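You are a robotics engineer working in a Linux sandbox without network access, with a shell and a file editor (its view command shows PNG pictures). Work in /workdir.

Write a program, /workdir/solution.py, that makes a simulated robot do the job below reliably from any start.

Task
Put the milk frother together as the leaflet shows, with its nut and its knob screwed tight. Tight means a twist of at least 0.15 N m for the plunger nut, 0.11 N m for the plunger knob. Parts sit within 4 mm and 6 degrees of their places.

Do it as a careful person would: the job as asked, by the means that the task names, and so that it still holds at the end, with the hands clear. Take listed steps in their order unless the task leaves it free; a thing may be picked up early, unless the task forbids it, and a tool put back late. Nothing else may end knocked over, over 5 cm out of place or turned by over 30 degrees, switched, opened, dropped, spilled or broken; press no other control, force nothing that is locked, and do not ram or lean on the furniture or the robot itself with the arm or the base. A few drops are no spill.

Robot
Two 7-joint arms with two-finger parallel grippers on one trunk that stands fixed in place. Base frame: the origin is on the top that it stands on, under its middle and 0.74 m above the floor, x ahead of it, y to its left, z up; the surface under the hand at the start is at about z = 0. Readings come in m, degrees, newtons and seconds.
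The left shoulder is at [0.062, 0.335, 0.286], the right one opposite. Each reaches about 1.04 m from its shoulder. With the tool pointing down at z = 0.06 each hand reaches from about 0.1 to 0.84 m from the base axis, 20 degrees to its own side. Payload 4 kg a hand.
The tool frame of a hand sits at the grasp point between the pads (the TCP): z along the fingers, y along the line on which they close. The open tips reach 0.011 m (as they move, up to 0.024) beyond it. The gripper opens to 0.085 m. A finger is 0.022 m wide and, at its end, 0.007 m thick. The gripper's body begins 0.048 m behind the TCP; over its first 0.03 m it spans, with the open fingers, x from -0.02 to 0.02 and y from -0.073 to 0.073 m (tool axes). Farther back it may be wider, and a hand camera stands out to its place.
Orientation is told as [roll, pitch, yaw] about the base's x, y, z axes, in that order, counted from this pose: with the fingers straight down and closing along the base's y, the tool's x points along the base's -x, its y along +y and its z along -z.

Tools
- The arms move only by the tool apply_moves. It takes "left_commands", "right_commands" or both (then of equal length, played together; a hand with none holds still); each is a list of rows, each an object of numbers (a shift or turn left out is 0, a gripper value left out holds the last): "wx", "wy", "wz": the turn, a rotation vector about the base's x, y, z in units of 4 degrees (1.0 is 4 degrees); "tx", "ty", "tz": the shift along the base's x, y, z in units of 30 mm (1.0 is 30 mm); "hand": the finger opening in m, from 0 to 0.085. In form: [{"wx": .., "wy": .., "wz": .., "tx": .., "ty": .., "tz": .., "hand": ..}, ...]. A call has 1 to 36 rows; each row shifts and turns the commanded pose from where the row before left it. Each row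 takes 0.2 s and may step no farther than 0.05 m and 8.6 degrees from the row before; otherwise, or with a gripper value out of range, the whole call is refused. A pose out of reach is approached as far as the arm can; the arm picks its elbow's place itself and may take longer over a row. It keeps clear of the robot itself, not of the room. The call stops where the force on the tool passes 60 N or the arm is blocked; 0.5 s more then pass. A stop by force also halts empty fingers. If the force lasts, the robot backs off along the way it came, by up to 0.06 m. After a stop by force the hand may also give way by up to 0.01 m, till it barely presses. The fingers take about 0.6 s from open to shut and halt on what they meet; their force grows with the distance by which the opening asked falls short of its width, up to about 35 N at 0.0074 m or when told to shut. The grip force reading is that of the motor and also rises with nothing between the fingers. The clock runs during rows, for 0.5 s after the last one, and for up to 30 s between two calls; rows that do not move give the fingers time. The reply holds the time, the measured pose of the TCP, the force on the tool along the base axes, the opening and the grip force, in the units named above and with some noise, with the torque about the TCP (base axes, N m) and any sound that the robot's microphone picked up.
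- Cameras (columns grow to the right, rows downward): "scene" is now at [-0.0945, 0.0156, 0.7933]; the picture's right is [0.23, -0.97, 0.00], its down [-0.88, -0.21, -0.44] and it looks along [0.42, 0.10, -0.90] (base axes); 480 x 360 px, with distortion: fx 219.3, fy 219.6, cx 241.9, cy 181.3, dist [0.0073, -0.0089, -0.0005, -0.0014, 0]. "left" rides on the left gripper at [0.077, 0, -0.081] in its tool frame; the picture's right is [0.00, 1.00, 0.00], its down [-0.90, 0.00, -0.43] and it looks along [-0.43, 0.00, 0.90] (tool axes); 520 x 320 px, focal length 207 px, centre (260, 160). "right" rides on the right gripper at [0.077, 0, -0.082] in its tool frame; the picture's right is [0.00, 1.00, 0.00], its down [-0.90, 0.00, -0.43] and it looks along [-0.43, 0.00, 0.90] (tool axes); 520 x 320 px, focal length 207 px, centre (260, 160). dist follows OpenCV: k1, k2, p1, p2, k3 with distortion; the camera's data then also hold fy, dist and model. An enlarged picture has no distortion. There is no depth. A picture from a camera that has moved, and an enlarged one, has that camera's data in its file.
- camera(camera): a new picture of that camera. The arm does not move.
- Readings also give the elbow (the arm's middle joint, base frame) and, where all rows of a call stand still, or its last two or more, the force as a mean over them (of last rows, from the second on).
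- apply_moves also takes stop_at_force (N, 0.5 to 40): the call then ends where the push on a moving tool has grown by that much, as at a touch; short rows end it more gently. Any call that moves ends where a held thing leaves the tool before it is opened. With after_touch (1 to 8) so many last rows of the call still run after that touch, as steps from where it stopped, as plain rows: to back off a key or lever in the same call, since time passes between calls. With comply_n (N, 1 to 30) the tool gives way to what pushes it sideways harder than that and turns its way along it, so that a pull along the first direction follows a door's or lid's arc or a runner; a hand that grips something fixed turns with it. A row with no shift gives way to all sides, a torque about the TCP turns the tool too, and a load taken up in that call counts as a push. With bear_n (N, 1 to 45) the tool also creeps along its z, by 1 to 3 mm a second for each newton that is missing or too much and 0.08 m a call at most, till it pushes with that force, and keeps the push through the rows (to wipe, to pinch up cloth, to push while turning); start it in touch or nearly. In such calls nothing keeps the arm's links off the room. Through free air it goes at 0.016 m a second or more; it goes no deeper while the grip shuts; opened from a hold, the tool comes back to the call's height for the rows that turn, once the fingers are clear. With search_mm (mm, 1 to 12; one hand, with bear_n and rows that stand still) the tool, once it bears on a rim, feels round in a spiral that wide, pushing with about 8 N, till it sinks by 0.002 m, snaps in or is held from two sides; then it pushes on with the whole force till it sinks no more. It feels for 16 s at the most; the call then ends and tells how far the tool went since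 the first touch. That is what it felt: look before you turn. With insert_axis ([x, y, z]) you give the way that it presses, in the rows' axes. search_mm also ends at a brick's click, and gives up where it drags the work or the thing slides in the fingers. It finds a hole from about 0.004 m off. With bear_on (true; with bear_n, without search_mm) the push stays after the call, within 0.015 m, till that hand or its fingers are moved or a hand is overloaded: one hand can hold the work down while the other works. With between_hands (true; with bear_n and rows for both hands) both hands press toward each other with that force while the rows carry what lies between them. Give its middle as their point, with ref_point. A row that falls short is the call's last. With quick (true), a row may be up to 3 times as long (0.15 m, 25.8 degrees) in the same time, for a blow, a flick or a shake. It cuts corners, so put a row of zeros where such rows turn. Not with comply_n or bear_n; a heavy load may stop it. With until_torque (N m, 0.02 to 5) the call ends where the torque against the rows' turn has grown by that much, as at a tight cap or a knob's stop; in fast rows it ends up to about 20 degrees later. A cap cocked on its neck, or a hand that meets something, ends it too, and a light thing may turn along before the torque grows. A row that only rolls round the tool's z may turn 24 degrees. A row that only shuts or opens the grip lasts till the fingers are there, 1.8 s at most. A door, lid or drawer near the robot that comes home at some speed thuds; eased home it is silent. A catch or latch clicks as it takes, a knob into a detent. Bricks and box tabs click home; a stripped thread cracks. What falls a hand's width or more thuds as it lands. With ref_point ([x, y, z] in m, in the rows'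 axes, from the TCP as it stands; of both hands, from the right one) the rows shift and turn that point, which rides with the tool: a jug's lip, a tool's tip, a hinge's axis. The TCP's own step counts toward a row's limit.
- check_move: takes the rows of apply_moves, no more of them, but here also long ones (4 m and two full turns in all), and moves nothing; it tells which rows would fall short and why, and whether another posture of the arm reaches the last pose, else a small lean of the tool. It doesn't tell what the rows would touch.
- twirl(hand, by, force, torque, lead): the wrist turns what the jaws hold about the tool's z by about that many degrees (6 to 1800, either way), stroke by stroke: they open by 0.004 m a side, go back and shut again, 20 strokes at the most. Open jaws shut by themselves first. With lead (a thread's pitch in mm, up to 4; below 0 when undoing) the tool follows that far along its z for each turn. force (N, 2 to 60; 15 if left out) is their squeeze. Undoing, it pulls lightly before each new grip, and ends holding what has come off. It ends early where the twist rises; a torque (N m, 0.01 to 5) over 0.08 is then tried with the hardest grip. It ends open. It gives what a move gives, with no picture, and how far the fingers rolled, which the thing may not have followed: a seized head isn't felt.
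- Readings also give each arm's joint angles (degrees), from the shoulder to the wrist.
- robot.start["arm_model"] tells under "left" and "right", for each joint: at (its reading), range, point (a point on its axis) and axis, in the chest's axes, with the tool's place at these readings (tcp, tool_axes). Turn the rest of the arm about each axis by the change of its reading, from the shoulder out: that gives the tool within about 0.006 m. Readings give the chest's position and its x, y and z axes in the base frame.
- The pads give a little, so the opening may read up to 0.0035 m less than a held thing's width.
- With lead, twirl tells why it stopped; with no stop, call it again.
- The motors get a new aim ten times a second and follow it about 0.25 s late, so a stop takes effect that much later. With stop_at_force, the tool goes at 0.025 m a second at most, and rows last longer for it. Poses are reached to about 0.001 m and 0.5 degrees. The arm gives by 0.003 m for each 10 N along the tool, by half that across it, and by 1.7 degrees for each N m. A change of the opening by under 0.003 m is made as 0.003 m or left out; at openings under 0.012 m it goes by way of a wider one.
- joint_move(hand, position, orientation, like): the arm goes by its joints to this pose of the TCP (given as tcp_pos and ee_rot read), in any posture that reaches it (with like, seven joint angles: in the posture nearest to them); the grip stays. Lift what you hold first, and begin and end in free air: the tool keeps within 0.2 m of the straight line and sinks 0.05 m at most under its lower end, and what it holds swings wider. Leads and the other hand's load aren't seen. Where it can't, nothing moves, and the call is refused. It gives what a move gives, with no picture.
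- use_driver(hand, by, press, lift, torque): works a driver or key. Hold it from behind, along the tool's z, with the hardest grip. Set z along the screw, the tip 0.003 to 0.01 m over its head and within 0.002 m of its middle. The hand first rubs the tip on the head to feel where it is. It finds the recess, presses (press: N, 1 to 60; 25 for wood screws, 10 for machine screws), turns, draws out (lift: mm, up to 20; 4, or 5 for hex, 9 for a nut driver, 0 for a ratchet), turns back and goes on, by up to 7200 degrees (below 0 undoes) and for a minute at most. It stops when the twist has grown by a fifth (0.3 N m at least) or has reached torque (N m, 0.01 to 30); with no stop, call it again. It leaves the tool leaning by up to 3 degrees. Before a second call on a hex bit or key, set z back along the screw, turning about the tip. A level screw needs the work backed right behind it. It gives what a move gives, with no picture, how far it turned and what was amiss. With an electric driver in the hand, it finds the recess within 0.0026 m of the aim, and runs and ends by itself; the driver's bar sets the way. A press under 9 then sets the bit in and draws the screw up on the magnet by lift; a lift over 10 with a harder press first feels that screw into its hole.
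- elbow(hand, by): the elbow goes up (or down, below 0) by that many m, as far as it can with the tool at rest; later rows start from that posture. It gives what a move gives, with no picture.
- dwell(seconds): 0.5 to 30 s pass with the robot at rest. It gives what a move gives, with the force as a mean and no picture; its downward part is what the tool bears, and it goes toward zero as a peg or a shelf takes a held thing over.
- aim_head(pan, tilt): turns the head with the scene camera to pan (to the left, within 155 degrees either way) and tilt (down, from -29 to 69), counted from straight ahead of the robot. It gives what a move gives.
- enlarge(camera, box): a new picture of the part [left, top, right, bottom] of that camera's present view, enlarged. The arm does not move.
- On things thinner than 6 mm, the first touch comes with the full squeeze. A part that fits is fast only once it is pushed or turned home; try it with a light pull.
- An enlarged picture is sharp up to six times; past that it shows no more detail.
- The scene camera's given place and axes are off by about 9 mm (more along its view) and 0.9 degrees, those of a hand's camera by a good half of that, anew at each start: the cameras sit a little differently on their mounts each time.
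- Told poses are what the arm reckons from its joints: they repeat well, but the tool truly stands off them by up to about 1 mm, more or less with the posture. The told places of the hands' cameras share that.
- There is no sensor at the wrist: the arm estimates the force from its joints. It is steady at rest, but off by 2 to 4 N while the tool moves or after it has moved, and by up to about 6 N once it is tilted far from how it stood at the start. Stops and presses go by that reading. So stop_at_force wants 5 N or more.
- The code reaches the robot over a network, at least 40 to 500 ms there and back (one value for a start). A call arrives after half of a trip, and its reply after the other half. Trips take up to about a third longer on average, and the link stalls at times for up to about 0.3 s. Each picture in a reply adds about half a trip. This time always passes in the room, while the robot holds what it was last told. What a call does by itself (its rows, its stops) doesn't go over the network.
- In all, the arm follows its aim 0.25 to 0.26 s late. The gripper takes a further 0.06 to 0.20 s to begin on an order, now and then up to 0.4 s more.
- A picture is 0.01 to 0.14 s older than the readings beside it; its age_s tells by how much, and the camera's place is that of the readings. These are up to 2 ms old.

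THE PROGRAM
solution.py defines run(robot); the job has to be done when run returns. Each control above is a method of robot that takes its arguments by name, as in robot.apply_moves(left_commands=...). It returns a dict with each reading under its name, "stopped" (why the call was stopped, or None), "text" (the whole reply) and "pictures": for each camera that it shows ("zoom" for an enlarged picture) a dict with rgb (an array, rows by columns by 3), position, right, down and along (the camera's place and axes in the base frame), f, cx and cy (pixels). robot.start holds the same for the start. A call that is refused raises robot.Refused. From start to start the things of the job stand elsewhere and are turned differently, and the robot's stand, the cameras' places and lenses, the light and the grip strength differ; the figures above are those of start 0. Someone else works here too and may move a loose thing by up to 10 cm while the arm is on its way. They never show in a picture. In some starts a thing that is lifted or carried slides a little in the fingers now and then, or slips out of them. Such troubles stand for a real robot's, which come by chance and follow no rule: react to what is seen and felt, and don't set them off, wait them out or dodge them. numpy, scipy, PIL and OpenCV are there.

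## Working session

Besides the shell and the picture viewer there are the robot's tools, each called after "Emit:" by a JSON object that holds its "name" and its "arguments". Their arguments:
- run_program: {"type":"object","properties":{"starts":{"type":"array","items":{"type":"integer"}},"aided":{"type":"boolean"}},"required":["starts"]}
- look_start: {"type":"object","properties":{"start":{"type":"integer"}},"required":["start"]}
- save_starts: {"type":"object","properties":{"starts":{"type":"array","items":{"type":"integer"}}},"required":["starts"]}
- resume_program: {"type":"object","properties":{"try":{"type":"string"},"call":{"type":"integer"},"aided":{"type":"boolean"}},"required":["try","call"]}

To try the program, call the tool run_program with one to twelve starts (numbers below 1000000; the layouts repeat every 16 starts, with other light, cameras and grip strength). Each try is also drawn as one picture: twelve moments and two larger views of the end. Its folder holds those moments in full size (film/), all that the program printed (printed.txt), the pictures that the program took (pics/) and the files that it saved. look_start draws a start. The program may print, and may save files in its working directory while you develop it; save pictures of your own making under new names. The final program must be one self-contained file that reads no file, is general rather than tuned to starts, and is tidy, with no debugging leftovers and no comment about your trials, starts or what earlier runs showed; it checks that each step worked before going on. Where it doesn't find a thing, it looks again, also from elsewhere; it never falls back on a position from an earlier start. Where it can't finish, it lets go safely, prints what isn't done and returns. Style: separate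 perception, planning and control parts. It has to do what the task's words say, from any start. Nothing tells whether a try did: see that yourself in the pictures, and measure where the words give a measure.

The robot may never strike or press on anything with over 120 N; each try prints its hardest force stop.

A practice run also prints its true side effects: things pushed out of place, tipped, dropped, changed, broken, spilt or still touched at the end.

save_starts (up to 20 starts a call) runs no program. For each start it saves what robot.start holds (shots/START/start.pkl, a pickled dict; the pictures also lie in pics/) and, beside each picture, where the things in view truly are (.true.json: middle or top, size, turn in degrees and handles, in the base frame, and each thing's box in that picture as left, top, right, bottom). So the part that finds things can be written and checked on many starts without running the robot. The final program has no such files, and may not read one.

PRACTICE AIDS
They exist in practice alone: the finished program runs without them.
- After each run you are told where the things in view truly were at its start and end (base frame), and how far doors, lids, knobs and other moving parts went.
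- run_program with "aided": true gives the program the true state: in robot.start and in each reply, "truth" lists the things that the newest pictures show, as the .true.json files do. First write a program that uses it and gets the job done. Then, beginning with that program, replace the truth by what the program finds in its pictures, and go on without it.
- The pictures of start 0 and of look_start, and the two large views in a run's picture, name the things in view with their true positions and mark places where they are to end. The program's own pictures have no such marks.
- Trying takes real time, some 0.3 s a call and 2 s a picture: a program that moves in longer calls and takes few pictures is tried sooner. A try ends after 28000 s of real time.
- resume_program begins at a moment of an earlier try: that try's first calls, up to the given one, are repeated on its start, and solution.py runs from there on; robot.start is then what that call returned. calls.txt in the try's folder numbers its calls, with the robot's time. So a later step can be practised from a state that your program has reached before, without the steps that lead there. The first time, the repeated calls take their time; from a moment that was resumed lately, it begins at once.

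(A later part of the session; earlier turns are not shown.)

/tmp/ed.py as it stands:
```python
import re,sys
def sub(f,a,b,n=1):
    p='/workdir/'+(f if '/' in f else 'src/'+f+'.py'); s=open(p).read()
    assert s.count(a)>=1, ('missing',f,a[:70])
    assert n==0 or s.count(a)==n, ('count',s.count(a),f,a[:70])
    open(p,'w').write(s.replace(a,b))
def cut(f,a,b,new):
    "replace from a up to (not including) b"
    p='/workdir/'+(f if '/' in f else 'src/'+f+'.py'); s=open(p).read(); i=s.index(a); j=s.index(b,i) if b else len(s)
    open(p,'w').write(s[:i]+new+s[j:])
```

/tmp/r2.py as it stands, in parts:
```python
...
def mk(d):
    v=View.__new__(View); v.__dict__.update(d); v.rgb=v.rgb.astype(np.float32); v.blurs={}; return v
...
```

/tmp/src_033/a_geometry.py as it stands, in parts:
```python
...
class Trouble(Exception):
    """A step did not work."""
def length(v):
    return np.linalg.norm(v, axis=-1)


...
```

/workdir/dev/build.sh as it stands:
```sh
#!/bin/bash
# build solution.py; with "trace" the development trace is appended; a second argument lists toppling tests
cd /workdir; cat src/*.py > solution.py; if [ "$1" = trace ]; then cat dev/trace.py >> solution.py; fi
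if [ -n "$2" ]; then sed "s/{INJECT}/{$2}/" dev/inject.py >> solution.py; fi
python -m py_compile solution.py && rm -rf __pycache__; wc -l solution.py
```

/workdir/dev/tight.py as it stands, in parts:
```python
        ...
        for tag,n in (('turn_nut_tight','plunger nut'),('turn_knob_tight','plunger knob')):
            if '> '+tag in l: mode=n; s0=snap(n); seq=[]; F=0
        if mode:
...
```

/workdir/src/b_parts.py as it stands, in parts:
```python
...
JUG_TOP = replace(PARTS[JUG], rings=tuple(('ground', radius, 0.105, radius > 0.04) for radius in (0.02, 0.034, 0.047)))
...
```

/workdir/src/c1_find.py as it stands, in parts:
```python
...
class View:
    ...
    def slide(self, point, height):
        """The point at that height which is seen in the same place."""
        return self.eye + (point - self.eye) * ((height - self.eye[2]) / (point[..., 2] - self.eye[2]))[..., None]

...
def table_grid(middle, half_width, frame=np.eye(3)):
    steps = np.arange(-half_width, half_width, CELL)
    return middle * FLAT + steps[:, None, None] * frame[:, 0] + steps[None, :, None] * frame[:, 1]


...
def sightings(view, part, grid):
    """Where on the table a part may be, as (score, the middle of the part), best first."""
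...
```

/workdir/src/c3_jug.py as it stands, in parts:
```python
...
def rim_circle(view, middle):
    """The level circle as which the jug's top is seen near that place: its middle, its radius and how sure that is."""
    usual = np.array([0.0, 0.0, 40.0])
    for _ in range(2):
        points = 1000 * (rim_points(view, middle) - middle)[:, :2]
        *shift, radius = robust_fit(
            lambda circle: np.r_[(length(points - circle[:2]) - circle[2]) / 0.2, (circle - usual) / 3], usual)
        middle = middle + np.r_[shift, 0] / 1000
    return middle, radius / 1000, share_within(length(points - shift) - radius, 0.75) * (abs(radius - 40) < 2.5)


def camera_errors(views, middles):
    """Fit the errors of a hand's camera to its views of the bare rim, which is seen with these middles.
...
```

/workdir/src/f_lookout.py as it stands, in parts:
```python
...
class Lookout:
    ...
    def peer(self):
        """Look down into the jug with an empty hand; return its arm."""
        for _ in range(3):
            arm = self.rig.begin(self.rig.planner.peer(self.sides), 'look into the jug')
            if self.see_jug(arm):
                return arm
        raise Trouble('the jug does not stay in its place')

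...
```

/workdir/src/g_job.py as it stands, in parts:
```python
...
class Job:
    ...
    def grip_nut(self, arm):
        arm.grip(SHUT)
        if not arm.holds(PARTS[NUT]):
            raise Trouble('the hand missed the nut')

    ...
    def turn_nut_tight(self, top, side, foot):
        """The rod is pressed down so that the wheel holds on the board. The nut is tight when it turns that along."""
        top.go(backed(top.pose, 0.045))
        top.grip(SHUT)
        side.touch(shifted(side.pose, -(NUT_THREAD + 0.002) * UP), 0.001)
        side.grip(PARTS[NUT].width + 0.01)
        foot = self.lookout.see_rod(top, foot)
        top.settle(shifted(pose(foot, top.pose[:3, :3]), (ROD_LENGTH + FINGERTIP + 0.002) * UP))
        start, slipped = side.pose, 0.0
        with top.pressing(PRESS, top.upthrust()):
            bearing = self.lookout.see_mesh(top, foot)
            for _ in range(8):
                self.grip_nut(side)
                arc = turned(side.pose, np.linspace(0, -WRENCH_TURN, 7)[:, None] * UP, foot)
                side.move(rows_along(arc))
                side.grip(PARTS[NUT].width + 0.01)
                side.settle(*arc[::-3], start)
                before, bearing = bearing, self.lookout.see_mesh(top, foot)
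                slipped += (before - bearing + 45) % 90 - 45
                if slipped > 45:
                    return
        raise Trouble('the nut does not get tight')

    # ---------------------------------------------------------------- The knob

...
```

```bash
cd /workdir; sed -i 's/    for _ in range(2):\n        points = 1000/XX/' src/c3_jug.py; python3 - <<'EOF'
exec(open('/tmp/ed.py').read())
sub('c3_jug','for _ in range(2):','for _ in range(3):')
EOF
python3 dev/tight.py '033*' | cut -c1-260; grep -n "screw_knob" runs/033_start58/trace.txt | head; awk '/> screw_knob/{f=1} f' runs/033_start58/trace.txt | grep -E "truth plunger|truth frother jug|turn_knob|twist|upthrust|spin|standing plunger knob|standing knob" | cut -c1-170 | tail -75
```

```text
033_start32 grip 20.6 nut rel 43 plunger 48 F 25 z -0.031  0/0 2/-1 27/-1 40/2 41/17 42/40 42/43 43/48 | knob rel 17 plunger 24 F 22 z 0.077  0/0 17/24
033_start48 grip 43.7 nut rel 34 plunger 52 F 24 z -0.031  0/0 2/0 23/3 33/18 33/28 34/52 | knob rel 11 plunger 34 F 20 z 0.077  0/0 11/34
033_start58 grip 27.6 nut rel 39 plunger 52 F 22 z -0.031  0/0 1/-1 23/2 34/16 38/35 39/52 | knob rel 0 plunger 30 F 22 z 0.077  0/0 0/30
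033_start61 grip 42.7 nut rel 34 plunger 60 F 20 z -0.031  0/0 -1/-1 19/1 30/15 32/38 34/60 | knob rel 9 plunger 33 F 20 z 0.077  0/0 9/33
033_start70 grip 40.7 nut rel 38 plunger 50 F 22 z -0.031  0/0 1/-1 26/-1 35/15 36/31 38/50 | knob rel 14 plunger 18 F 29 z 0.077  0/0 14/18
033_start71 grip 20.7 nut rel 41 plunger 36 F 22 z -0.031  0/0 -1/-1 24/-1 37/5 37/7 39/7 38/13 39/36 41/36 | nut rel 2 plunger 56 F 24 z -0.031  0/0 0/9 0/31 1/33 3/33 2/56 | knob rel 16 plunger 23 F 22 z 0.077  0/0 16/23
033_start75 grip 31.5 nut rel 36 plunger 51 F 24 z -0.031  0/0 1/-1 23/2 35/15 35/36 36/51
033_start78 grip 27.5 nut rel 40 plunger 82 F 24 z -0.031  0/0 2/-2 24/1 36/7 38/30 39/34 40/58 40/63 40/82 | knob rel 17 plunger 24 F 24 z 0.077  0/0 17/24
033_start80 grip 41.5 nut rel 38 plunger 47 F 24 z -0.031  0/0 2/-2 24/0 33/16 37/34 38/47 | knob rel 14 plunger 26 F 24 z 0.077  0/0 14/26
033_start84 grip 41.7 
033_start90 grip 28.7 nut rel 38 plunger 55 F 21 z -0.031  0/0 -1/-1 21/2 33/11 36/33 38/55 | knob rel 15 plunger 23 F 21 z 0.077  0/0 15/23
033_start93 grip 44.3 nut rel 31 plunger 60 F 22 z -0.031  0/0 -1/-1 16/3 27/17 31/38 31/60 | knob rel 18 plunger 24 F 24 z 0.077  0/0 18/24
922: 405  680.2   > screw_knob
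 481  837.6               * truth plunger [0.323, 0.172, 0.089] 50.0 [0.066, 0.066, 0.15]
 481  837.6               * truth plunger nut [0.323, 0.172, 0.058] -100.0 [0.026, 0.026, 0.014]
 481  837.6               * truth plunger knob [0.323, 0.172, 0.168] -31.0 [0.03, 0.03, 0.026]
 481  837.6       . spin right -0.0009 -> None | at [323.1 171.5 182.4] tilt 179.5 open 0.0296 grip 26.5 F [ 0.3 -1.3  3.2] Tz 0.34 q [  81.   44.   36.   71.  -25.   73.
 483  842.2       . spin right 0 -> None | at [323.3 171.5 181.1] tilt 179.4 open 0.0413 grip 0.1 F [ 0.3 -1.4  0.5] Tz 0.32 q [ 65.  40.   5.  72.  -4.  68. -14.]
 485  847.1       . spin right 0 -> None | at [323.6 171.3 181.2] tilt 179.9 open 0.0413 grip 0.1 F [-0.1 -0.3  0.5] Tz 0.17 q [ 44.  46. -38.  70.  28.  73. 141.]
 486  847.1         standing knob [322.9 171.4 154.6] moved [-0.4 -0.1 -0.9] score 0.54 truth centre [0.323, 0.172, 0.168] yaw -31.0
 489  850.7     > turn_knob right
 492  860.5               * truth plunger [0.323, 0.172, 0.089] 48.0 [0.066, 0.066, 0.15]
 492  860.5               * truth plunger nut [0.324, 0.172, 0.058] -103.0 [0.026, 0.026, 0.014]
 492  860.5               * truth plunger knob [0.323, 0.172, 0.167] 26.0 [0.03, 0.03, 0.026]
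 492  860.5       . spin right -0.0009 -> None | at [323.1 171.  181.5] tilt 179.6 open 0.0289 grip 26.8 F [ 1.1 -2.2  2.2] Tz 0.13 q [  81.   44.   37.   72.  -25.   73.
 494  865.1       . spin right 0 -> None | at [322.9 171.3 180.8] tilt 179.7 open 0.0406 grip 0.1 F [-0.2 -0.9  0.4] Tz 0.1 q [ 65.  40.   6.  71.  -4.  68. -15.]
 496  870.0       . spin right 0 -> None | at [322.6 171.3 180.1] tilt 179.7 open 0.0406 grip 0.0 F [-0.4 -0.6  0.4] Tz -0.01 q [ 44.  46. -37.  70.  27.  73. 141.]
 497  870.0         standing knob [323.7 171.1 153.6] moved [ 0.7 -0.3 -1. ] score 0.54 truth centre [0.324, 0.172, 0.167] yaw 26.0
 500  873.6     > turn_knob right
 503  883.5               * truth plunger [0.324, 0.173, 0.089] 41.0 [0.066, 0.066, 0.15]
 503  883.5               * truth plunger nut [0.324, 0.173, 0.058] -109.0 [0.026, 0.026, 0.014]
 503  883.5               * truth plunger knob [0.324, 0.172, 0.166] 83.0 [0.03, 0.03, 0.026]
 503  883.5       . spin right -0.0009 -> None | at [323.3 171.9 181.2] tilt 179.6 open 0.0289 grip 27.2 F [ 0.6 -0.8  2.8] Tz 0.06 q [  81.   43.   36.   72.  -25.   72.
 505  888.1       . spin right 0 -> None | at [324.2 171.  179.4] tilt 179.5 open 0.0410 grip 0.0 F [-0.4 -0.8  0.7] Tz 0.05 q [ 65.  40.   5.  72.  -4.  68. -14.]
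 507  893.0       . spin right 0 -> None | at [323.9 171.4 180. ] tilt 179.5 open 0.0410 grip 0.1 F [-1.6 -1.2 -0.9] Tz -0.03 q [ 44.  46. -38.  69.  28.  74. 141.]
 508  893.0         standing knob [324.2 172.5 152.9] moved [ 0.5  1.4 -0.6] score 0.53 truth centre [0.324, 0.173, 0.166] yaw 83.0
 510  895.6     > turn_knob right
 513  905.6               * truth frother jug [0.305, 0.176, 0.063] 82.0 [0.078, 0.116, 0.105]
 513  905.6               * truth plunger [0.325, 0.174, 0.089] 170.0 [0.066, 0.066, 0.15]
 513  905.6               * truth plunger nut [0.325, 0.174, 0.058] 19.0 [0.026, 0.026, 0.014]
 513  905.6               * truth plunger knob [0.325, 0.174, 0.166] 141.0 [0.03, 0.03, 0.026]
 513  905.6       . spin right -0.0009 -> None | at [325.1 173.1 181.3] tilt 179.7 open 0.0296 grip 26.8 F [ 0.3 -1.5  4.6] Tz 0.05 q [  80.   44.   36.   72.  -26.   72.
 515  910.6       . spin right 0 -> None | at [324. 173. 179.] tilt 179.7 open 0.0413 grip 0.1 F [ 0.2 -0.8  0.6] Tz 0.14 q [ 65.  41.   6.  71.  -4.  69. -15.]
 517  915.6       . spin right 0 -> None | at [324.4 172.4 178.7] tilt 179.8 open 0.0413 grip 0.0 F [ 1.  -1.2  0.1] Tz 0.16 q [ 44.  46. -38.  70.  27.  72. 141.]
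 518  915.6         standing knob [324.7 172.4 152.8] moved [ 0.6 -0.  -0.1] score 0.53 truth centre [0.325, 0.174, 0.166] yaw 140.0
 520  918.3     > turn_knob right
 523  928.2               * truth plunger [0.325, 0.173, 0.089] -127.0 [0.066, 0.066, 0.15]
 523  928.2               * truth plunger nut [0.325, 0.173, 0.058] 83.0 [0.026, 0.026, 0.014]
 523  928.2               * truth plunger knob [0.325, 0.173, 0.166] -156.0 [0.03, 0.03, 0.026]
 523  928.2       . spin right -0.0009 -> None | at [324.8 172.5 180.4] tilt 179.7 open 0.0289 grip 27.6 F [ 0.1 -1.4  3.2] Tz 0.07 q [  80.   44.   35.   71.  -25.   73.
 525  932.8       . spin right 0 -> None | at [324.2 172.7 178.9] tilt 179.6 open 0.0410 grip 0.0 F [-0.1 -0.9  0.4] Tz 0.05 q [ 65.  41.   5.  71.  -3.  68. -15.]
 527  937.7       . spin right 0 -> None | at [324.8 172.  179.1] tilt 179.7 open 0.0410 grip 0.1 F [-0.2 -1.7  0.3] Tz 0.14 q [ 44.  46. -37.  69.  27.  73. 142.]
 528  937.7         standing knob [324.8 171.8 152.7] moved [ 0.1 -0.6 -0.1] score 0.54 truth centre [0.325, 0.173, 0.166] yaw -157.0
 528  937.7     > turn_knob_tight right [324.8 171.8 152.7]
 532  942.2       . upthrust right -> 0.2 | at [324.2 171.3 190.2] tilt 179.6 open 0.0410 grip 0.1 F [0.9 0.4 0.2] Tz 0.11 q [ 44.  46. -37.  68.  27.  75. 143.]
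 534  944.3       . upthrust right -> 0.1 | at [324.3 171.2 190.2] tilt 179.5 open 0.0281 grip 27.0 F [1.  0.5 0.1] Tz 0.07 q [ 44.  46. -37.  68.  27.  75. 142.]
 536  946.4       . upthrust right -> 7.8 | at [324.2 171.8 190.1] tilt 179.6 open 0.0281 grip 27.1 F [ 0.1 -1.1  7.8] Tz 0.09 q [ 45.  46. -37.  68.  27.  75. 142.]
 538  948.5       . upthrust right -> 15.2 | at [324.5 172.1 190.2] tilt 179.7 open 0.0281 grip 26.7 F [-0.7 -2.3 15.2] Tz 0.05 q [ 44.  46. -37.  68.  27.  74. 142.]
 540  950.6       . upthrust right -> 19.8 | at [324.6 173.2 190. ] tilt 179.6 open 0.0281 grip 27.0 F [-1.  -3.2 19.8] Tz 0.07 q [ 44.  46. -37.  68.  27.  74. 142.]
 542  952.7       . upthrust right -> 21 | at [324.5 173.4 189.9] tilt 179.6 open 0.0281 grip 26.9 F [-0.6 -3.5 21. ] Tz 0.05 q [ 44.  46. -37.  69.  27.  74. 142.]
 544  954.8       . upthrust right -> 23 | at [324.7 173.4 190. ] tilt 179.5 open 0.0281 grip 27.3 F [-0.6 -4.1 23. ] Tz 0.06 q [ 45.  46. -37.  69.  27.  74. 142.]
 545  957.2               * truth frother jug [0.306, 0.179, 0.062] 79.0 [0.078, 0.116, 0.105]
 545  957.2               * truth plunger [0.326, 0.176, 0.089] -151.0 [0.066, 0.066, 0.15]
 545  957.2               * truth plunger nut [0.326, 0.176, 0.058] 58.0 [0.026, 0.026, 0.014]
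 545  957.2               * truth plunger knob [0.326, 0.176, 0.166] 164.0 [0.03, 0.03, 0.026]
 545  957.2       . spin right -45 -> None | at [325.2 175.3 189.2] tilt 179.3 open 0.0281 grip 27.0 F [-0.5 -1.9 22. ] Tz 0.35 q [ 49.  43. -27.  69.  19.  71. 103.]
 546  958.3       . twist right -> 0.25 | at [325.2 175.4 189.2] tilt 179.3 open 0.0281 grip 26.8 F [-0.4 -1.8 21.8] Tz 0.25 q [ 49.  43. -27.  69.  19.  71. 102.]
 549  961.8       . twist right -> 0.18 | at [324.4 171.6 189.8] tilt 179.9 open 0.0417 grip 0.0 F [-0.2 -1.  -1.1] Tz 0.18 q [ 49.  43. -27.  69.  19.  72. 103.]
 549  961.8     < turn_knob_tight -> False cpu 0.1
 550  965.0       . spin right 0 -> None | at [324.7 171.4 189.9] tilt 179.5 open 0.0417 grip 0.0 F [-1.3 -1.2 -0.7] Tz 0.08 q [60. 40. -4. 70.  2. 70. 12.]
 552  969.4       . spin right 0 -> None | at [324.6 171.6 189.7] tilt 179.8 open 0.0417 grip 0.0 F [-0.5 -0.9  0.1] Tz 0.12 q [ 43.  46. -39.  68.  28.  75. 144.]
 553  969.4         standing knob [325.8 175.1 152.7] moved [1.  3.3 0. ] score 0.57 truth centre [0.326, 0.176, 0.166] yaw 164.0
 553  969.4     > turn_knob_tight right [325.8 175.1 152.7]
 557  974.0       . upthrust right -> -0.6 | at [326.3 175.3 189.6] tilt 179.5 open 0.0417 grip 0.1 F [-0.6 -2.  -0.6] Tz 0.09 q [ 44.  46. -39.  68.  29.  75. 144.]
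 559  976.2       . upthrust right -> -0.5 | at [325.7 175.1 189.5] tilt 179.5 open 0.0285 grip 27.3 F [-0.5 -1.8 -0.5] Tz 0.05 q [ 44.  46. -39.  68.  29.  75. 144.]
 561  978.3       . upthrust right -> 7.3 | at [325.5 175.6 189.6] tilt 179.3 open 0.0285 grip 26.2 F [-1.1 -3.6  7.3] Tz 0.01 q [ 44.  46. -39.  68.  29.  75. 144.]
 563  980.4       . upthrust right -> 14.3 | at [325.6 175.9 189.6] tilt 179.2 open 0.0285 grip 26.6 F [-2.3 -4.8 14.3] Tz 0.01 q [ 44.  46. -39.  68.  29.  74. 144.]
 565  982.5       . upthrust right -> 18.9 | at [325.8 176.  189.5] tilt 179.0 open 0.0285 grip 26.7 F [-2.6 -5.5 18.9] Tz 0.01 q [ 44.  46. -39.  68.  29.  74. 144.]
 567  984.6       . upthrust right -> 20 | at [325.8 176.2 189.5] tilt 178.9 open 0.0289 grip 26.6 F [-1.9 -5.6 20. ] Tz 0.02 q [ 44.  46. -39.  68.  29.  74. 144.]
 569  986.7       . upthrust right -> 21.6 | at [325.8 176.5 189.5] tilt 178.8 open 0.0289 grip 26.5 F [-1.8 -5.9 21.6] Tz 0.02 q [ 44.  46. -39.  68.  29.  74. 144.]
 570  989.1               * truth frother jug [0.308, 0.185, 0.062] 71.0 [0.078, 0.116, 0.105]
 570  989.1               * truth plunger [0.328, 0.179, 0.089] 179.0 [0.066, 0.066, 0.15]
 570  989.1               * truth plunger nut [0.328, 0.179, 0.058] 28.0 [0.026, 0.026, 0.014]
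 570  989.1               * truth plunger knob [0.328, 0.179, 0.166] 134.0 [0.03, 0.03, 0.026]
 570  989.1       . spin right -45 -> None | at [327.7 177.8 188.2] tilt 179.0 open 0.0285 grip 26.1 F [ 0.6 -1.9 20.4] Tz 0.35 q [ 49.  44. -28.  68.  20.  72. 105.]
 571  990.2       . twist right -> 0.27 | at [327.6 177.8 188.2] tilt 179.0 open 0.0285 grip 26.8 F [ 0.6 -1.8 20.1] Tz 0.27 q [ 49.  44. -27.  68.  20.  72. 105.]
 574  993.7       . twist right -> 0.04 | at [325.4 175.1 189.7] tilt 179.9 open 0.0421 grip 0.0 F [ 0.8 -1.8 -0.6] Tz 0.04 q [ 49.  44. -28.  68.  20.  73. 105.]
 574  993.7     < turn_knob_tight -> True cpu 0.1
```

```bash
cd /workdir; cat src/e_control.py; ls runs/033_start58; cat runs/033_start58/printed.txt
```

```text
# ======================================================================================
# Control
# ======================================================================================

ROWS_PER_CALL = 36
SHUT = 0.0
TOUCH = 6.0                 # the force that counts as a touch
STIFFNESS = 2400.0          # of the arm against a push from below, at most


class Link:
    """The robot, with its latest readings."""

    def __init__(self, robot):
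        self.robot = robot
        self.readings = dict(robot.start)

    def call(self, control, **arguments):
        try:
            reply = getattr(self.robot, control)(**arguments)
        except self.robot.Refused as refusal:
            raise Trouble(f'{control} was refused: {refusal}') from None
        self.readings.update(reply)
        return reply


class Camera:
    """A camera that rides on something whose pose is told."""

    def __init__(self, link, name, carrier):
        self.link, self.name, self.carrier = link, name, carrier
        self.whole = View(link.robot.start['pictures'][name])
        self.seat = np.linalg.inv(carrier()) @ self.whole.told
        self.errors = np.zeros(9)

    def look(self, point=None, span=None):
        """A new picture: the whole view, or enlarged to show a span of so many metres round a point."""
        size = self.whole.size
        middle, half = size / 2, size / 2
        if point is not None:
            camera = corrected(self.carrier() @ self.seat, self.errors, origin(self.carrier()))
            local = carry(np.linalg.inv(camera), [point])[0]
            scale = self.whole.focal / max(local[2], 0.01)
            half = half * np.clip(scale * span / size[1], 1 / 6, 1)
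            middle = np.clip(self.whole.centre + scale * local[:2], half, size - half)
        reply = self.link.call('enlarge', camera=self.name, box=np.r_[middle - half, middle + half].tolist())
        view = View(reply['pictures']['zoom'], self.errors, origin(self.carrier()))
        self.seat = np.linalg.inv(self.carrier()) @ view.told
        return view


def rows_along(poses):
    """Rows for apply_moves that step from each pose to the next."""
    steps = np.c_[np.diff(origin(poses), axis=0) / 0.03, turn_between(poses[:-1], poses[1:]) / 4]
    return [dict(zip(('tx', 'ty', 'tz', 'wx', 'wy', 'wz'), map(float, step))) for step in steps]


class Arm:
    """One arm with its gripper and hand camera."""

    def __init__(self, link, side):
        self.link, self.side = link, side
        self.chain = Chain(link.readings, side)
        self.camera = Camera(link, side, self.told_pose)

    def reading(self, name):
        return np.array(self.link.readings[f'{self.side}_{name}'], float)

    def told_pose(self):
        turn = Rotation.from_euler('xyz', self.reading('ee_rot'), degrees=True).as_matrix()
        return pose(self.reading('tcp_pos'), turn @ TOOL_DOWN)

    @property
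    def pose(self):
        return turned(self.told_pose(), self.camera.errors[6:], self.reading('tcp_pos'))

    @property
    def joints(self):
        return self.reading('joint angles')

    @property
    def opening(self):
        return float(self.reading('opening'))

    def balls(self):
        return self.chain.balls(self.joints, hand_balls(self.opening))

    def holds(self, part):
        return -0.0035 < self.opening - part.width < 0.003

    def upthrust(self):
        """The upward force on the tool at rest."""
        self.link.call('dwell', seconds=0.5)
        return float(self.reading('wrist_force')[2])

    def twist(self):
        """The torque on the tool at rest about the vertical."""
        self.link.call('dwell', seconds=0.5)
        return float(self.reading('torque')[2])

    def play(self, rows, **options):
        """Run the rows; tell why they were stopped, if they were."""
        for first in range(0, len(rows), ROWS_PER_CALL):
            commands = {f'{self.side}_commands': rows[first:first + ROWS_PER_CALL]}
            stopped = self.link.call('apply_moves', **commands, **options)['stopped']
            if stopped:
                return stopped
        return None

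    def move(self, rows):
        stopped = self.play(rows)
        if stopped:
            raise Trouble(f'the {self.side} arm was stopped: {stopped}')

    def go(self, *stations, step=0.03, within=0.004):
        """Go in straight lines through free air, and take out what error is left."""
        for _ in range(3):
            self.move(rows_along(route(self.pose, *stations, step=step)) + [{}])
            stations = stations[-1:]
            error = length(origin(self.pose) - origin(stations[0]))
            if error < within:
                return
        if error > 0.004:
            raise Trouble(f'the {self.side} arm did not get there')

    def settle(self, *stations):
        self.go(*stations, step=0.02, within=0.0003)

    def touch(self, target, step=0.0015):
        """Creep toward a pose; tell whether something was met on the way."""
        return self.play(rows_along(route(self.pose, target, step=step)) + [{}], stop_at_force=TOUCH) is not None

    def lower(self, target):
        """Feel downward to a little beyond a pose, slowly near it."""
        if not self.touch(shifted(target, 0.008 * UP), 0.005):
            self.touch(shifted(target, -0.006 * UP))

    def swing(self, joints, target):
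        """Go by the joints to a pose, in the given posture."""
        if np.abs(joints - self.joints).max() < 10:
            self.go(target)
            return
        turn = Rotation.from_matrix(target[:3, :3] @ TOOL_DOWN).as_euler('xyz', degrees=True)
        try:
            stopped = self.link.call('joint_move', hand=self.side, position=origin(target).tolist(),
                                     orientation=turn.tolist(), like=joints.tolist())['stopped']
        except Trouble:
            if joints[5] * self.joints[5] < 0:
                raise
            self.go(*self.chain.forward(np.linspace(self.joints, joints, 12)[1:-1])[0], target)
            return
        if stopped:
            raise Trouble(f'the {self.side} arm was stopped: {stopped}')

    def grip(self, opening):
        self.move([{'hand': float(np.clip(opening, 0, 0.085))}])

    def release(self):
        self.grip(self.opening + 0.012)

    def spin(self, degrees, rise=0.0, step=8.5):
        """Turn the tool anticlockwise about the vertical."""
        count = max(1, int(np.ceil(abs(degrees) / step)))
        self.move([{'wz': float(degrees / count / 4), 'tz': float(rise / count / 0.03)}] * count)

    def wind_to(self, wrist, rise=0.0):
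        """Turn the downward tool until the last joint reads so much."""
        self.spin(self.chain.wrist(self.joints) - wrist, rise)

    def sink(self, depth):
        self.move([{'tz': -depth / 0.06}] * 2)

    @contextmanager
    def pressing(self, force, unloaded):
        """Bear down with that force, over what the tool reads when unloaded, for the length of the block."""
        depth = 0.0
        for _ in range(8):
            lacking = force - (self.upthrust() - unloaded)
            if lacking < 1 or depth > 0.02:
                break
            step = min(lacking / STIFFNESS, 0.005)
            self.sink(step)
            depth += step
        try:
            if lacking > 3:
                raise Trouble(f'the {self.side} hand found nothing firm to press on')
            yield
        finally:
            self.play([{'tz': depth / 0.06}] * 2)

    def withdraw(self):
        """Let go, draw back along the fingers and rise."""
        if origin(self.pose)[2] < TRAVEL_HEIGHT - 0.01:
            self.release()
            self.go(backed(self.pose, 0.06), raised(backed(self.pose, READY)))


class Rig:
    """Both arms and the head camera, in the scene."""

    def __init__(self, robot):
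        self.link = Link(robot)
        self.arms = {side: Arm(self.link, side) for side in SIDES}
        self.head = Camera(self.link, 'scene', lambda: np.eye(4))
        self.scene = Scene()
        self.planner = Planner(self.scene, self.arms)

    def balls(self):
        return np.concatenate([MAST] + [np.r_[arm.chain.column, arm.balls()] for arm in self.arms.values()])

    def start(self, plan, task):
        """Go to the first station of a plan."""
        if plan is None:
            raise Trouble(f'no way was found to {task}')
        arm = self.arms[plan.side]
        corner = arm.joints if plan.via is None else plan.via
        for joints in (*arm.chain.legs(arm.joints, corner), corner, *arm.chain.legs(corner, plan.joints)):
            if np.abs(joints - arm.joints).max() > 1:
                arm.swing(joints, arm.chain.forward(joints)[0])
        arm.swing(plan.joints, plan.stations[0])
        return arm

    def make_room(self, plan):
        """Get the other arm out of a plan's way; tell whether that can be done."""
        other = self.planner.other(plan.side)
        if gap(other.balls(), plan.swept) > 0.07:
            return True
        rest = self.planner.rest(other.side, plan.swept)
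        if rest is not None:
            self.start(rest, 'make room')
        return rest is not None

    def begin(self, plan, task):
        return self.start(plan if plan is not None and self.make_room(plan) else None, task)

    def retire(self):
        """Take both arms to their resting places."""
        for side in SIDES:
            rest = self.planner.rest(side, self.planner.other(side).balls())
            if rest is not None:
                self.start(rest, 'rest')


calls.txt
film
film.png
fits0.jpg
fits1.jpg
fits2.jpg
fits3.jpg
fits4.jpg
pics
printed.txt
solution.py
trace.txt
Trying to put the nut on the rod: the hand missed the nut
The frother is put together.
calls 576 time 996.5 cpu 64 MB 406
```

```bash
cd /workdir; python3 - <<'EOF'
exec(open('/tmp/ed.py').read())
sub('g_job','''            for _ in range(8):
                self.grip_nut(side)''','''            for _ in range(10):
                self.grip_nut(side)''')
sub('g_job','''                if slipped > 45:
                    return
        raise Trouble('the nut does not get tight')
''','''                if slipped > 45:
                    break
        if slipped < 20:
            raise Trouble('the nut does not get tight')
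''')
EOF
python3 - <<'EOF'
import re
s=open('/workdir/dev/tight.py').read()
s=s.replace("if '> '+tag in l: mode=n;","if '> '+tag in l and mode!=n: mode=n;")
open('/workdir/dev/tight.py','w').write(s)
EOF
cat > /tmp/r3.py <<'EOF'
exec(open('/tmp/r2.py').read().split("ridge=")[0])
out=[]
for run,side,views,mids,t in D:
    views=[mk(d) for d in views]
    rim=np.r_[t[:2]+np.random.randn(2)*.006,.115]
    seen=[sightings(v,JUG_TOP,table_grid(rim,.05)) for v in views]
    m2=[rim_circle(v,v.slide(s[0][1],.115) if s else rim)[0] for v,s in zip(views,seen)]
    e,c,sh=camera_errors(views,m2)
    out.append('%s%s d%.1f s%.2f e%.1f'%(run[9:],side[0],max(length(a-b) for a,b in zip(mids,m2))*1e3,sh,length((c-t)[:2])*1e3))
for i in range(0,len(out),7): print(' | '.join(out[i:i+7]))
EOF
python3 /tmp/r3.py; dev/build.sh trace; rm -rf /tmp/src_034; cp -r src /tmp/src_034
```

```text
65l d2.1 s0.97 e0.8 | 65r d4.4 s0.82 e1.4 | 68l d1.2 s0.89 e1.7 | 68r d3.5 s0.86 e0.9 | 73l d1.5 s0.85 e1.0 | 73r d1.4 s0.83 e1.1 | 74l d2.7 s0.96 e0.6
74r d3.3 s0.96 e0.6 | 76l d3.8 s0.85 e1.7 | 76r d2.3 s0.80 e0.5 | 77l d1.8 s0.77 e0.3 | 77r d2.4 s0.87 e1.0 | 32l d2.8 s0.97 e1.0 | 32r d2.4 s0.89 e0.4
44l d2.1 s0.93 e1.3 | 44r d1.6 s0.79 e0.8 | 48l d1.9 s0.97 e0.4 | 48r d3.3 s0.86 e1.4 | 56l d2.5 s0.93 e1.0 | 56r d1.1 s0.82 e1.0 | 58l d1.7 s0.95 e0.3
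58r d4.2 s0.96 e1.5 | 61l d1.5 s0.97 e0.6 | 61r d1.5 s0.82 e1.4 | 66l d1.9 s0.95 e1.2 | 66r d1.9 s0.91 e1.5 | 67l d1.3 s0.96 e1.6 | 67r d2.1 s0.94 e0.8
69l d2.2 s0.83 e0.6 | 69r d1.5 s0.86 e1.7 | 70l d1.8 s0.95 e3.0 | 70r d1.9 s0.92 e1.0 | 76l d3.5 s0.86 e0.5 | 76r d2.4 s0.80 e0.5 | 84l d2.5 s0.84 e0.9
84r d4.1 s0.84 e1.6 | 32l d2.6 s0.97 e1.5 | 32r d3.1 s0.94 e0.8 | 48l d1.3 s0.93 e0.5 | 48r d2.7 s0.91 e1.4 | 58l d1.0 s0.96 e0.9 | 58r d5.5 s0.96 e1.6
61l d2.7 s0.90 e0.4 | 61r d3.1 s0.81 e0.8 | 70l d1.6 s0.89 e2.5 | 70r d2.0 s0.97 e0.7 | 71l d1.6 s0.93 e0.8 | 71r d1.6 s0.93 e0.8 | 75l d4.2 s0.85 e0.5
75r d4.0 s0.96 e1.6 | 78l d1.4 s0.97 e1.0 | 78r d3.8 s0.96 e0.6 | 80l d1.3 s0.93 e0.7 | 80r d3.6 s0.90 e0.5 | 84l d2.1 s0.92 e1.0 | 84r d3.6 s0.88 e1.4
90l d2.3 s0.96 e1.4 | 90r d2.8 s0.96 e0.9 | 93l d3.4 s0.88 e0.4 | 93r d1.5 s0.84 e1.3
2325 solution.py
```

Emit:
{"name": "run_program", "arguments": {"starts": [70,75,103,113,114,115,116,117,120,121,124,127], "aided": true}}

```text
start 70: the program ran to its end; ended at 1083 s after 555 calls; force stops 0; side effects: none; picture: runs/034_start70/film.png
truly, at the start (base frame, m): frother jug middle [0.271, 0.176, 0.063], turned -77.0 degrees; plunger middle [0.32, 0.273, 0.085], turned -90.0 degrees; coarse sieve middle [0.354, 0.382, 0.016], turned 93.0 degrees; fine sieve middle [0.185, 0.39, 0.016], turned -14.0 degrees; sieve spacer middle [0.236, 0.466, 0.006], turned -40.0 degrees; frother lid middle [0.316, 0.043, 0.024], turned -90.0 degrees; plunger nut middle [0.241, 0.009, 0.017], turned -153.0 degrees; plunger knob middle [0.194, -0.094, 0.013], turned -97.0 degrees; frother leaflet middle [0.515, 0.189, 0.133], turned -91.0 degrees; green board middle [0.268, 0.178, 0.005], turned -90.0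 degrees
truly, at the end (base frame, m): frother jug middle [0.276, 0.163, 0.063], turned -132.0 degrees; plunger middle [0.262, 0.174, 0.089], turned 3.0 degrees; coarse sieve middle [0.262, 0.174, 0.023], turned 160.0 degrees; frother lid middle [0.262, 0.174, 0.121], turned -96.0 degrees; plunger knob middle [0.262, 0.174, 0.166], turned 167.0 degrees; green board middle [0.268, 0.177, 0.005], turned -90.0 degrees; frother leaflet middle [0.515, 0.189, 0.133], turned -91.0 degrees
The frother is put together.
calls 555 time 1082.4 cpu 56 MB 381

start 75: the program ran to its end; ended at 1019 s after 549 calls; force stops 0; side effects: none; picture: runs/034_start75/film.png
truly, at the start (base frame, m): frother jug middle [0.259, 0.206, 0.063], turned 23.0 degrees; plunger middle [0.32, 0.323, 0.085], turned -90.0 degrees; coarse sieve middle [0.32, 0.413, 0.016], turned -90.0 degrees; fine sieve middle [0.211, 0.384, 0.016], turned -177.0 degrees; sieve spacer middle [0.39, 0.404, 0.006], turned 21.0 degrees; frother lid middle [0.328, 0.046, 0.024], turned 167.0 degrees; plunger nut middle [0.237, -0.01, 0.013], turned -91.0 degrees; plunger knob middle [0.211, 0.06, 0.023], turned 9.0 degrees; frother leaflet middle [0.533, 0.264, 0.133], turned -86.0 degrees; green board middle [0.268, 0.228, 0.005], turned -90.0 degrees
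truly, at the end (base frame, m): frother jug middle [0.26, 0.212, 0.063], turned 13.0 degrees; plunger middle [0.263, 0.196, 0.089], turned -47.0 degrees; coarse sieve middle [0.263, 0.195, 0.023], turned 21.0 degrees; fine sieve middle [0.263, 0.195, 0.045], turned -60.0 degrees; sieve spacer middle [0.263, 0.195, 0.034], turned 65.0 degrees; frother lid middle [0.263, 0.195, 0.121], turned 170.0 degrees; plunger knob middle [0.263, 0.196, 0.166], turned -124.0 degrees; green board middle [0.268, 0.228, 0.005], turned -90.0 degrees; frother leaflet middle [0.533, 0.264, 0.133], turned -86.0 degrees
Trying to put the coarse sieve on the rod: the hand missed the coarse sieve
The frother is put together.
calls 549 time 1019.2 cpu 62 MB 397

start 103: the program ran to its end; ended at 1002 s after 537 calls; force stops 0; side effects: none; picture: runs/034_start103/film.png
truly, at the start (base frame, m): frother jug middle [0.223, 0.015, 0.063], turned -70.0 degrees; plunger middle [0.27, 0.123, 0.085], turned -90.0 degrees; coarse sieve middle [0.27, 0.213, 0.016], turned -90.0 degrees; fine sieve middle [0.151, 0.26, 0.015], turned 77.0 degrees; frother lid middle [0.252, -0.185, 0.024], turned 34.0 degrees; plunger nut middle [0.198, -0.075, 0.017], turned 85.0 degrees; plunger knob middle [0.134, -0.169, 0.023], turned 83.0 degrees; frother leaflet middle [0.486, 0.051, 0.133], turned -87.0 degrees; green board middle [0.218, 0.028, 0.005], turned -90.0 degrees
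truly, at the end (base frame, m): frother jug middle [0.218, 0.009, 0.063], turned -84.0 degrees; plunger middle [0.199, 0.007, 0.089], turned 170.0 degrees; coarse sieve middle [0.199, 0.007, 0.023], turned -124.0 degrees; frother lid middle [0.199, 0.007, 0.121], turned 4.0 degrees; plunger knob middle [0.199, 0.007, 0.166], turned 141.0 degrees; green board middle [0.218, 0.028, 0.005], turned -90.0 degrees; frother leaflet middle [0.486, 0.051, 0.133], turned -87.0 degrees
Trying to put the coarse sieve on the rod: the hand missed the coarse sieve
The frother is put together.
calls 537 time 1001.9 cpu 64 MB 377

start 113: the program ran to its end; ended at 1275 s after 621 calls; force stops 0; side effects: none; picture: runs/034_start113/film.png
truly, at the start (base frame, m): frother jug middle [0.237, 0.028, 0.063], turned -90.0 degrees; plunger middle [0.27, 0.123, 0.085], turned -90.0 degrees; coarse sieve middle [0.27, 0.213, 0.016], turned -90.0 degrees; fine sieve middle [0.216, 0.343, 0.006], turned -129.0 degrees; sieve spacer middle [0.352, 0.042, 0.006], turned 83.0 degrees; frother lid middle [0.289, -0.207, 0.023], turned -51.0 degrees; plunger nut middle [0.153, -0.113, 0.017], turned -35.0 degrees; plunger knob middle [0.186, -0.258, 0.013], turned -11.0 degrees; frother leaflet middle [0.502, 0.059, 0.133], turned -93.0 degrees; green board middle [0.218, 0.028, 0.005], turned -90.0 degrees
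truly, at the end (base frame, m): frother jug middle [0.237, 0.028, 0.063], turned -92.0 degrees; plunger middle [0.219, 0.029, 0.089], turned 179.0 degrees; coarse sieve middle [0.219, 0.028, 0.023], turned -166.0 degrees; fine sieve middle [0.219, 0.028, 0.045], turned 138.0 degrees; sieve spacer middle [0.219, 0.028, 0.034], turned -41.0 degrees; frother lid middle [0.218, 0.029, 0.121], turned -84.0 degrees; plunger nut middle [0.219, 0.029, 0.058], turned -118.0 degrees; plunger knob middle [0.219, 0.029, 0.166], turned 88.0 degrees; green board middle [0.218, 0.028, 0.005], turned -90.0 degrees; frother leaflet middle [0.502, 0.059, 0.133], turned -93.0 degrees
Trying to screw the knob on tight: the hand missed the knob
The frother is put together.
calls 621 time 1274.9 cpu 90 MB 359

start 114: the program ran to its end; ended at 935 s after 496 calls; force stops 0; side effects: none; picture: runs/034_start114/film.png
truly, at the start (base frame, m): frother jug middle [0.304, 0.152, 0.063], turned -150.0 degrees; plunger middle [0.416, 0.194, 0.085], turned 49.0 degrees; coarse sieve middle [0.483, 0.243, 0.016], turned -135.0 degrees; fine sieve middle [0.42, 0.373, 0.015], turned 53.0 degrees; sieve spacer middle [0.346, 0.228, 0.016], turned -67.0 degrees; frother lid middle [0.2, -0.033, 0.024], turned 63.0 degrees; plunger nut middle [0.378, 0.272, 0.017], turned -89.0 degrees; plunger knob middle [0.115, 0.058, 0.023], turned -8.0 degrees; frother leaflet middle [0.511, -0.008, 0.133], turned -136.0 degrees; green board middle [0.315, 0.148, 0.005], turned -135.0 degrees
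truly, at the end (base frame, m): frother jug middle [0.298, 0.156, 0.063], turned -161.0 degrees; plunger middle [0.29, 0.175, 0.089], turned 31.0 degrees; coarse sieve middle [0.29, 0.175, 0.023], turned -165.0 degrees; fine sieve middle [0.291, 0.174, 0.045], turned -11.0 degrees; sieve spacer middle [0.291, 0.174, 0.034], turned -55.0 degrees; frother lid middle [0.291, 0.175, 0.121], turned 26.0 degrees; plunger nut middle [0.29, 0.175, 0.058], turned -112.0 degrees; plunger knob middle [0.29, 0.175, 0.166], turned -77.0 degrees; green board middle [0.316, 0.149, 0.005], turned -135.0 degrees; frother leaflet middle [0.511, -0.008, 0.133], turned -136.0 degrees
The frother is put together.
calls 496 time 934.9 cpu 58 MB 409

start 115: the program ran to its end; ended at 858 s after 503 calls; force stops 0; side effects: none; picture: runs/034_start115/film.png
truly, at the start (base frame, m): frother jug middle [0.308, 0.12, 0.063], turned 43.0 degrees; plunger middle [0.406, 0.19, 0.085], turned -132.0 degrees; coarse sieve middle [0.465, 0.257, 0.016], turned -132.0 degrees; fine sieve middle [0.165, 0.107, 0.016], turned -105.0 degrees; sieve spacer middle [0.341, 0.215, 0.016], turned -146.0 degrees; frother lid middle [0.176, -0.063, 0.02], turned 15.0 degrees; plunger nut middle [0.225, 0.171, 0.017], turned -79.0 degrees; plunger knob middle [0.248, 0.051, 0.023], turned 113.0 degrees; frother leaflet middle [0.509, 0.004, 0.133], turned -131.0 degrees; green board middle [0.304, 0.153, 0.005], turned -132.0 degrees
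truly, at the end (base frame, m): frother jug middle [0.308, 0.123, 0.063], turned 39.0 degrees; plunger middle [0.32, 0.11, 0.089], turned -70.0 degrees; coarse sieve middle [0.32, 0.11, 0.023], turned -153.0 degrees; sieve spacer middle [0.319, 0.11, 0.034], turned -127.0 degrees; frother lid middle [0.319, 0.109, 0.121], turned 71.0 degrees; plunger knob middle [0.32, 0.11, 0.166], turned -107.0 degrees; green board middle [0.304, 0.154, 0.005], turned -132.0 degrees; frother leaflet middle [0.509, 0.004, 0.133], turned -131.0 degrees
The frother is put together.
calls 503 time 857.6 cpu 47 MB 382

start 116: the program ran to its end; ended at 963 s after 550 calls; force stops 0; side effects: none; picture: runs/034_start116/film.png
truly, at the start (base frame, m): frother jug middle [0.329, 0.135, 0.063], turned -135.0 degrees; plunger middle [0.419, 0.179, 0.085], turned -135.0 degrees; coarse sieve middle [0.483, 0.243, 0.016], turned -135.0 degrees; fine sieve middle [0.437, 0.322, 0.016], turned 56.0 degrees; sieve spacer middle [0.365, 0.294, 0.016], turned 131.0 degrees; frother lid middle [0.275, 0.032, 0.024], turned -101.0 degrees; plunger nut middle [0.24, -0.062, 0.017], turned -123.0 degrees; plunger knob middle [0.137, -0.082, 0.013], turned 140.0 degrees; frother leaflet middle [0.514, -0.048, 0.133], turned -141.0 degrees; green board middle [0.315, 0.148, 0.005], turned -135.0 degrees
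truly, at the end (base frame, m): frother jug middle [0.327, 0.128, 0.063], turned -145.0 degrees; plunger middle [0.316, 0.142, 0.089], turned 118.0 degrees; coarse sieve middle [0.316, 0.142, 0.023], turned 80.0 degrees; fine sieve middle [0.316, 0.142, 0.045], turned -105.0 degrees; sieve spacer middle [0.316, 0.142, 0.034], turned 0.0 degrees; frother lid middle [0.315, 0.143, 0.121], turned -77.0 degrees; plunger knob middle [0.316, 0.142, 0.166], turned -161.0 degrees; green board middle [0.316, 0.148, 0.005], turned -135.0 degrees; frother leaflet middle [0.514, -0.048, 0.133], turned -141.0 degrees
The frother is put together.
calls 550 time 963.3 cpu 63 MB 410

start 117: the program ran to its end; ended at 1040 s after 521 calls; force stops 0; side effects: none; picture: runs/034_start117/film.png
truly, at the start (base frame, m): frother jug middle [0.329, 0.135, 0.063], turned -135.0 degrees; plunger middle [0.419, 0.179, 0.085], turned -135.0 degrees; coarse sieve middle [0.494, 0.228, 0.016], turned -38.0 degrees; fine sieve middle [0.441, 0.334, 0.016], turned 14.0 degrees; sieve spacer middle [0.158, -0.087, 0.006], turned 65.0 degrees; frother lid middle [0.284, 0.047, 0.024], turned 132.0 degrees; plunger nut middle [0.196, -0.056, 0.017], turned 93.0 degrees; plunger knob middle [0.221, -0.007, 0.023], turned -142.0 degrees; frother leaflet middle [0.507, -0.033, 0.133], turned -142.0 degrees; green board middle [0.315, 0.148, 0.005], turned -135.0 degrees
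truly, at the end (base frame, m): frother jug middle [0.329, 0.136, 0.063], turned -138.0 degrees; plunger middle [0.317, 0.152, 0.089], turned -104.0 degrees; coarse sieve middle [0.317, 0.152, 0.023], turned -33.0 degrees; fine sieve middle [0.317, 0.152, 0.045], turned 28.0 degrees; frother lid middle [0.316, 0.151, 0.121], turned 124.0 degrees; plunger nut middle [0.317, 0.152, 0.058], turned 103.0 degrees; plunger knob middle [0.317, 0.152, 0.166], turned 10.0 degrees; green board middle [0.316, 0.149, 0.005], turned -135.0 degrees; frother leaflet middle [0.507, -0.033, 0.133], turned -142.0 degrees
The frother is put together.
calls 521 time 1039.7 cpu 62 MB 411

start 120: the program ran to its end; ended at 1241 s after 610 calls; force stops 0; side effects: none; picture: runs/034_start120/film.png
truly, at the start (base frame, m): frother jug middle [0.329, 0.135, 0.063], turned -135.0 degrees; plunger middle [0.419, 0.179, 0.085], turned -135.0 degrees; coarse sieve middle [0.483, 0.243, 0.016], turned -135.0 degrees; fine sieve middle [0.373, 0.331, 0.016], turned -163.0 degrees; sieve spacer middle [0.158, 0.006, 0.016], turned -11.0 degrees; frother lid middle [0.281, -0.007, 0.024], turned 137.0 degrees; plunger nut middle [0.142, -0.092, 0.007], turned 25.0 degrees; plunger knob middle [0.219, -0.128, 0.013], turned 50.0 degrees; frother leaflet middle [0.502, -0.015, 0.133], turned -137.0 degrees; green board middle [0.315, 0.148, 0.005], turned -135.0 degrees
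truly, at the end (base frame, m): frother jug middle [0.33, 0.137, 0.063], turned -145.0 degrees; plunger middle [0.32, 0.152, 0.089], turned 139.0 degrees; coarse sieve middle [0.32, 0.152, 0.023], turned 145.0 degrees; fine sieve middle [0.32, 0.152, 0.045], turned 116.0 degrees; frother lid middle [0.32, 0.152, 0.121], turned 141.0 degrees; plunger knob middle [0.32, 0.152, 0.166], turned 153.0 degrees; green board middle [0.316, 0.149, 0.005], turned -135.0 degrees; frother leaflet middle [0.502, -0.015, 0.133], turned -137.0 degrees
Trying to put the fine sieve on the rod: the hand missed the fine sieve
Trying to screw the knob on tight: the knob has moved in the fingers
The frother is put together.
calls 609 time 1240.4 cpu 90 MB 390

start 121: the program ran to its end; ended at 264 s after 172 calls; force stops 0; side effects: none; picture: runs/034_start121/film.png
truly, at the start (base frame, m): frother jug middle [0.324, 0.115, 0.063], turned -133.0 degrees; plunger middle [0.409, 0.17, 0.085], turned -9.0 degrees; coarse sieve middle [0.617, 0.272, 0.006], turned -42.0 degrees; fine sieve middle [0.482, 0.329, 0.012], turned -118.0 degrees; sieve spacer middle [0.302, -0.029, 0.006], turned -42.0 degrees; frother lid middle [0.254, 0.019, 0.024], turned -135.0 degrees; plunger nut middle [0.167, -0.056, 0.013], turned 132.0 degrees; plunger knob middle [0.216, 0.162, 0.023], turned 20.0 degrees; frother leaflet middle [0.505, -0.006, 0.133], turned -135.0 degrees; green board middle [0.315, 0.148, 0.005], turned -135.0 degrees
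truly, at the end (base frame, m): frother jug middle [0.324, 0.115, 0.063], turned -133.0 degrees; plunger middle [0.31, 0.128, 0.089], turned -9.0 degrees; coarse sieve middle [0.31, 0.127, 0.024], turned -86.0 degrees; fine sieve middle [0.482, 0.329, 0.012], turned -118.0 degrees; sieve spacer middle [0.302, -0.029, 0.006], turned -42.0 degrees; frother lid middle [0.254, 0.019, 0.024], turned -135.0 degrees; plunger nut middle [0.167, -0.056, 0.013], turned 132.0 degrees; plunger knob middle [0.216, 0.162, 0.023], turned 20.0 degrees; frother leaflet middle [0.505, -0.006, 0.133], turned -135.0 degrees; green board middle [0.315, 0.148, 0.005], turned -135.0 degrees
Trying to put the spacer on the rod: the hand met something on its way to the spacer
Trying to put the spacer on the rod: the hand met something on its way to the spacer
Trying to put the spacer on the rod: the hand met something on its way to the spacer
Trying to put the spacer on the rod: the hand met something on its way to the spacer
Trying to put the spacer on the rod: the hand met something on its way to the spacer
Trying to put the spacer on the rod: the hand met something on its way to the spacer
Not done: put the spacer on the rod; put the fine sieve on the rod; put the nut on the rod; screw the nut tight; put the plunger back into the jug; put the lid on; screw the knob on tight
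calls 172 time 263.6 cpu 40 MB 394

start 124: the program ran to its end; ended at 1051 s after 525 calls; force stops 0; side effects: none; picture: runs/034_start124/film.png
truly, at the start (base frame, m): frother jug middle [0.336, 0.129, 0.063], turned -135.0 degrees; plunger middle [0.419, 0.179, 0.085], turned -135.0 degrees; coarse sieve middle [0.483, 0.243, 0.016], turned -135.0 degrees; fine sieve middle [0.433, 0.367, 0.014], turned -16.0 degrees; frother lid middle [0.275, 0.011, 0.024], turned 30.0 degrees; plunger nut middle [0.294, 0.236, 0.017], turned -144.0 degrees; plunger knob middle [0.134, -0.095, 0.013], turned -11.0 degrees; frother leaflet middle [0.513, 0.003, 0.133], turned -134.0 degrees; green board middle [0.315, 0.148, 0.005], turned -135.0 degrees
truly, at the end (base frame, m): frother jug middle [0.337, 0.128, 0.063], turned -141.0 degrees; plunger middle [0.326, 0.144, 0.089], turned 95.0 degrees; coarse sieve middle [0.326, 0.144, 0.023], turned 80.0 degrees; fine sieve middle [0.326, 0.144, 0.045], turned 175.0 degrees; frother lid middle [0.325, 0.143, 0.121], turned 39.0 degrees; plunger nut middle [0.326, 0.144, 0.058], turned 104.0 degrees; plunger knob middle [0.326, 0.144, 0.166], turned 150.0 degrees; green board middle [0.316, 0.148, 0.005], turned -135.0 degrees; frother leaflet middle [0.513, 0.003, 0.133], turned -134.0 degrees
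The frother is put together.
calls 525 time 1050.5 cpu 62 MB 383

start 127: the program ran to its end; ended at 1022 s after 528 calls; force stops 0; side effects: none; picture: runs/034_start127/film.png
truly, at the start (base frame, m): frother jug middle [0.329, 0.135, 0.063], turned -135.0 degrees; plunger middle [0.419, 0.179, 0.085], turned -135.0 degrees; coarse sieve middle [0.483, 0.243, 0.016], turned -135.0 degrees; fine sieve middle [0.453, 0.346, 0.014], turned 124.0 degrees; sieve spacer middle [0.288, 0.217, 0.016], turned 2.0 degrees; frother lid middle [0.237, -0.033, 0.024], turned 41.0 degrees; plunger nut middle [0.214, 0.069, 0.017], turned 26.0 degrees; plunger knob middle [0.296, 0.042, 0.023], turned -83.0 degrees; frother leaflet middle [0.498, -0.013, 0.133], turned -132.0 degrees; green board middle [0.315, 0.148, 0.005], turned -135.0 degrees
truly, at the end (base frame, m): frother jug middle [0.328, 0.14, 0.063], turned -155.0 degrees; plunger middle [0.322, 0.157, 0.089], turned -113.0 degrees; coarse sieve middle [0.322, 0.158, 0.023], turned -105.0 degrees; fine sieve middle [0.321, 0.158, 0.045], turned 70.0 degrees; sieve spacer middle [0.322, 0.157, 0.034], turned -5.0 degrees; frother lid middle [0.321, 0.158, 0.121], turned 51.0 degrees; plunger knob middle [0.322, 0.157, 0.166], turned 40.0 degrees; green board middle [0.316, 0.149, 0.005], turned -135.0 degrees; frother leaflet middle [0.498, -0.013, 0.133], turned -132.0 degrees
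Trying to put the spacer on the rod: the hand met something on its way to the spacer
The frother is put together.
calls 528 time 1021.8 cpu 66 MB 392
```

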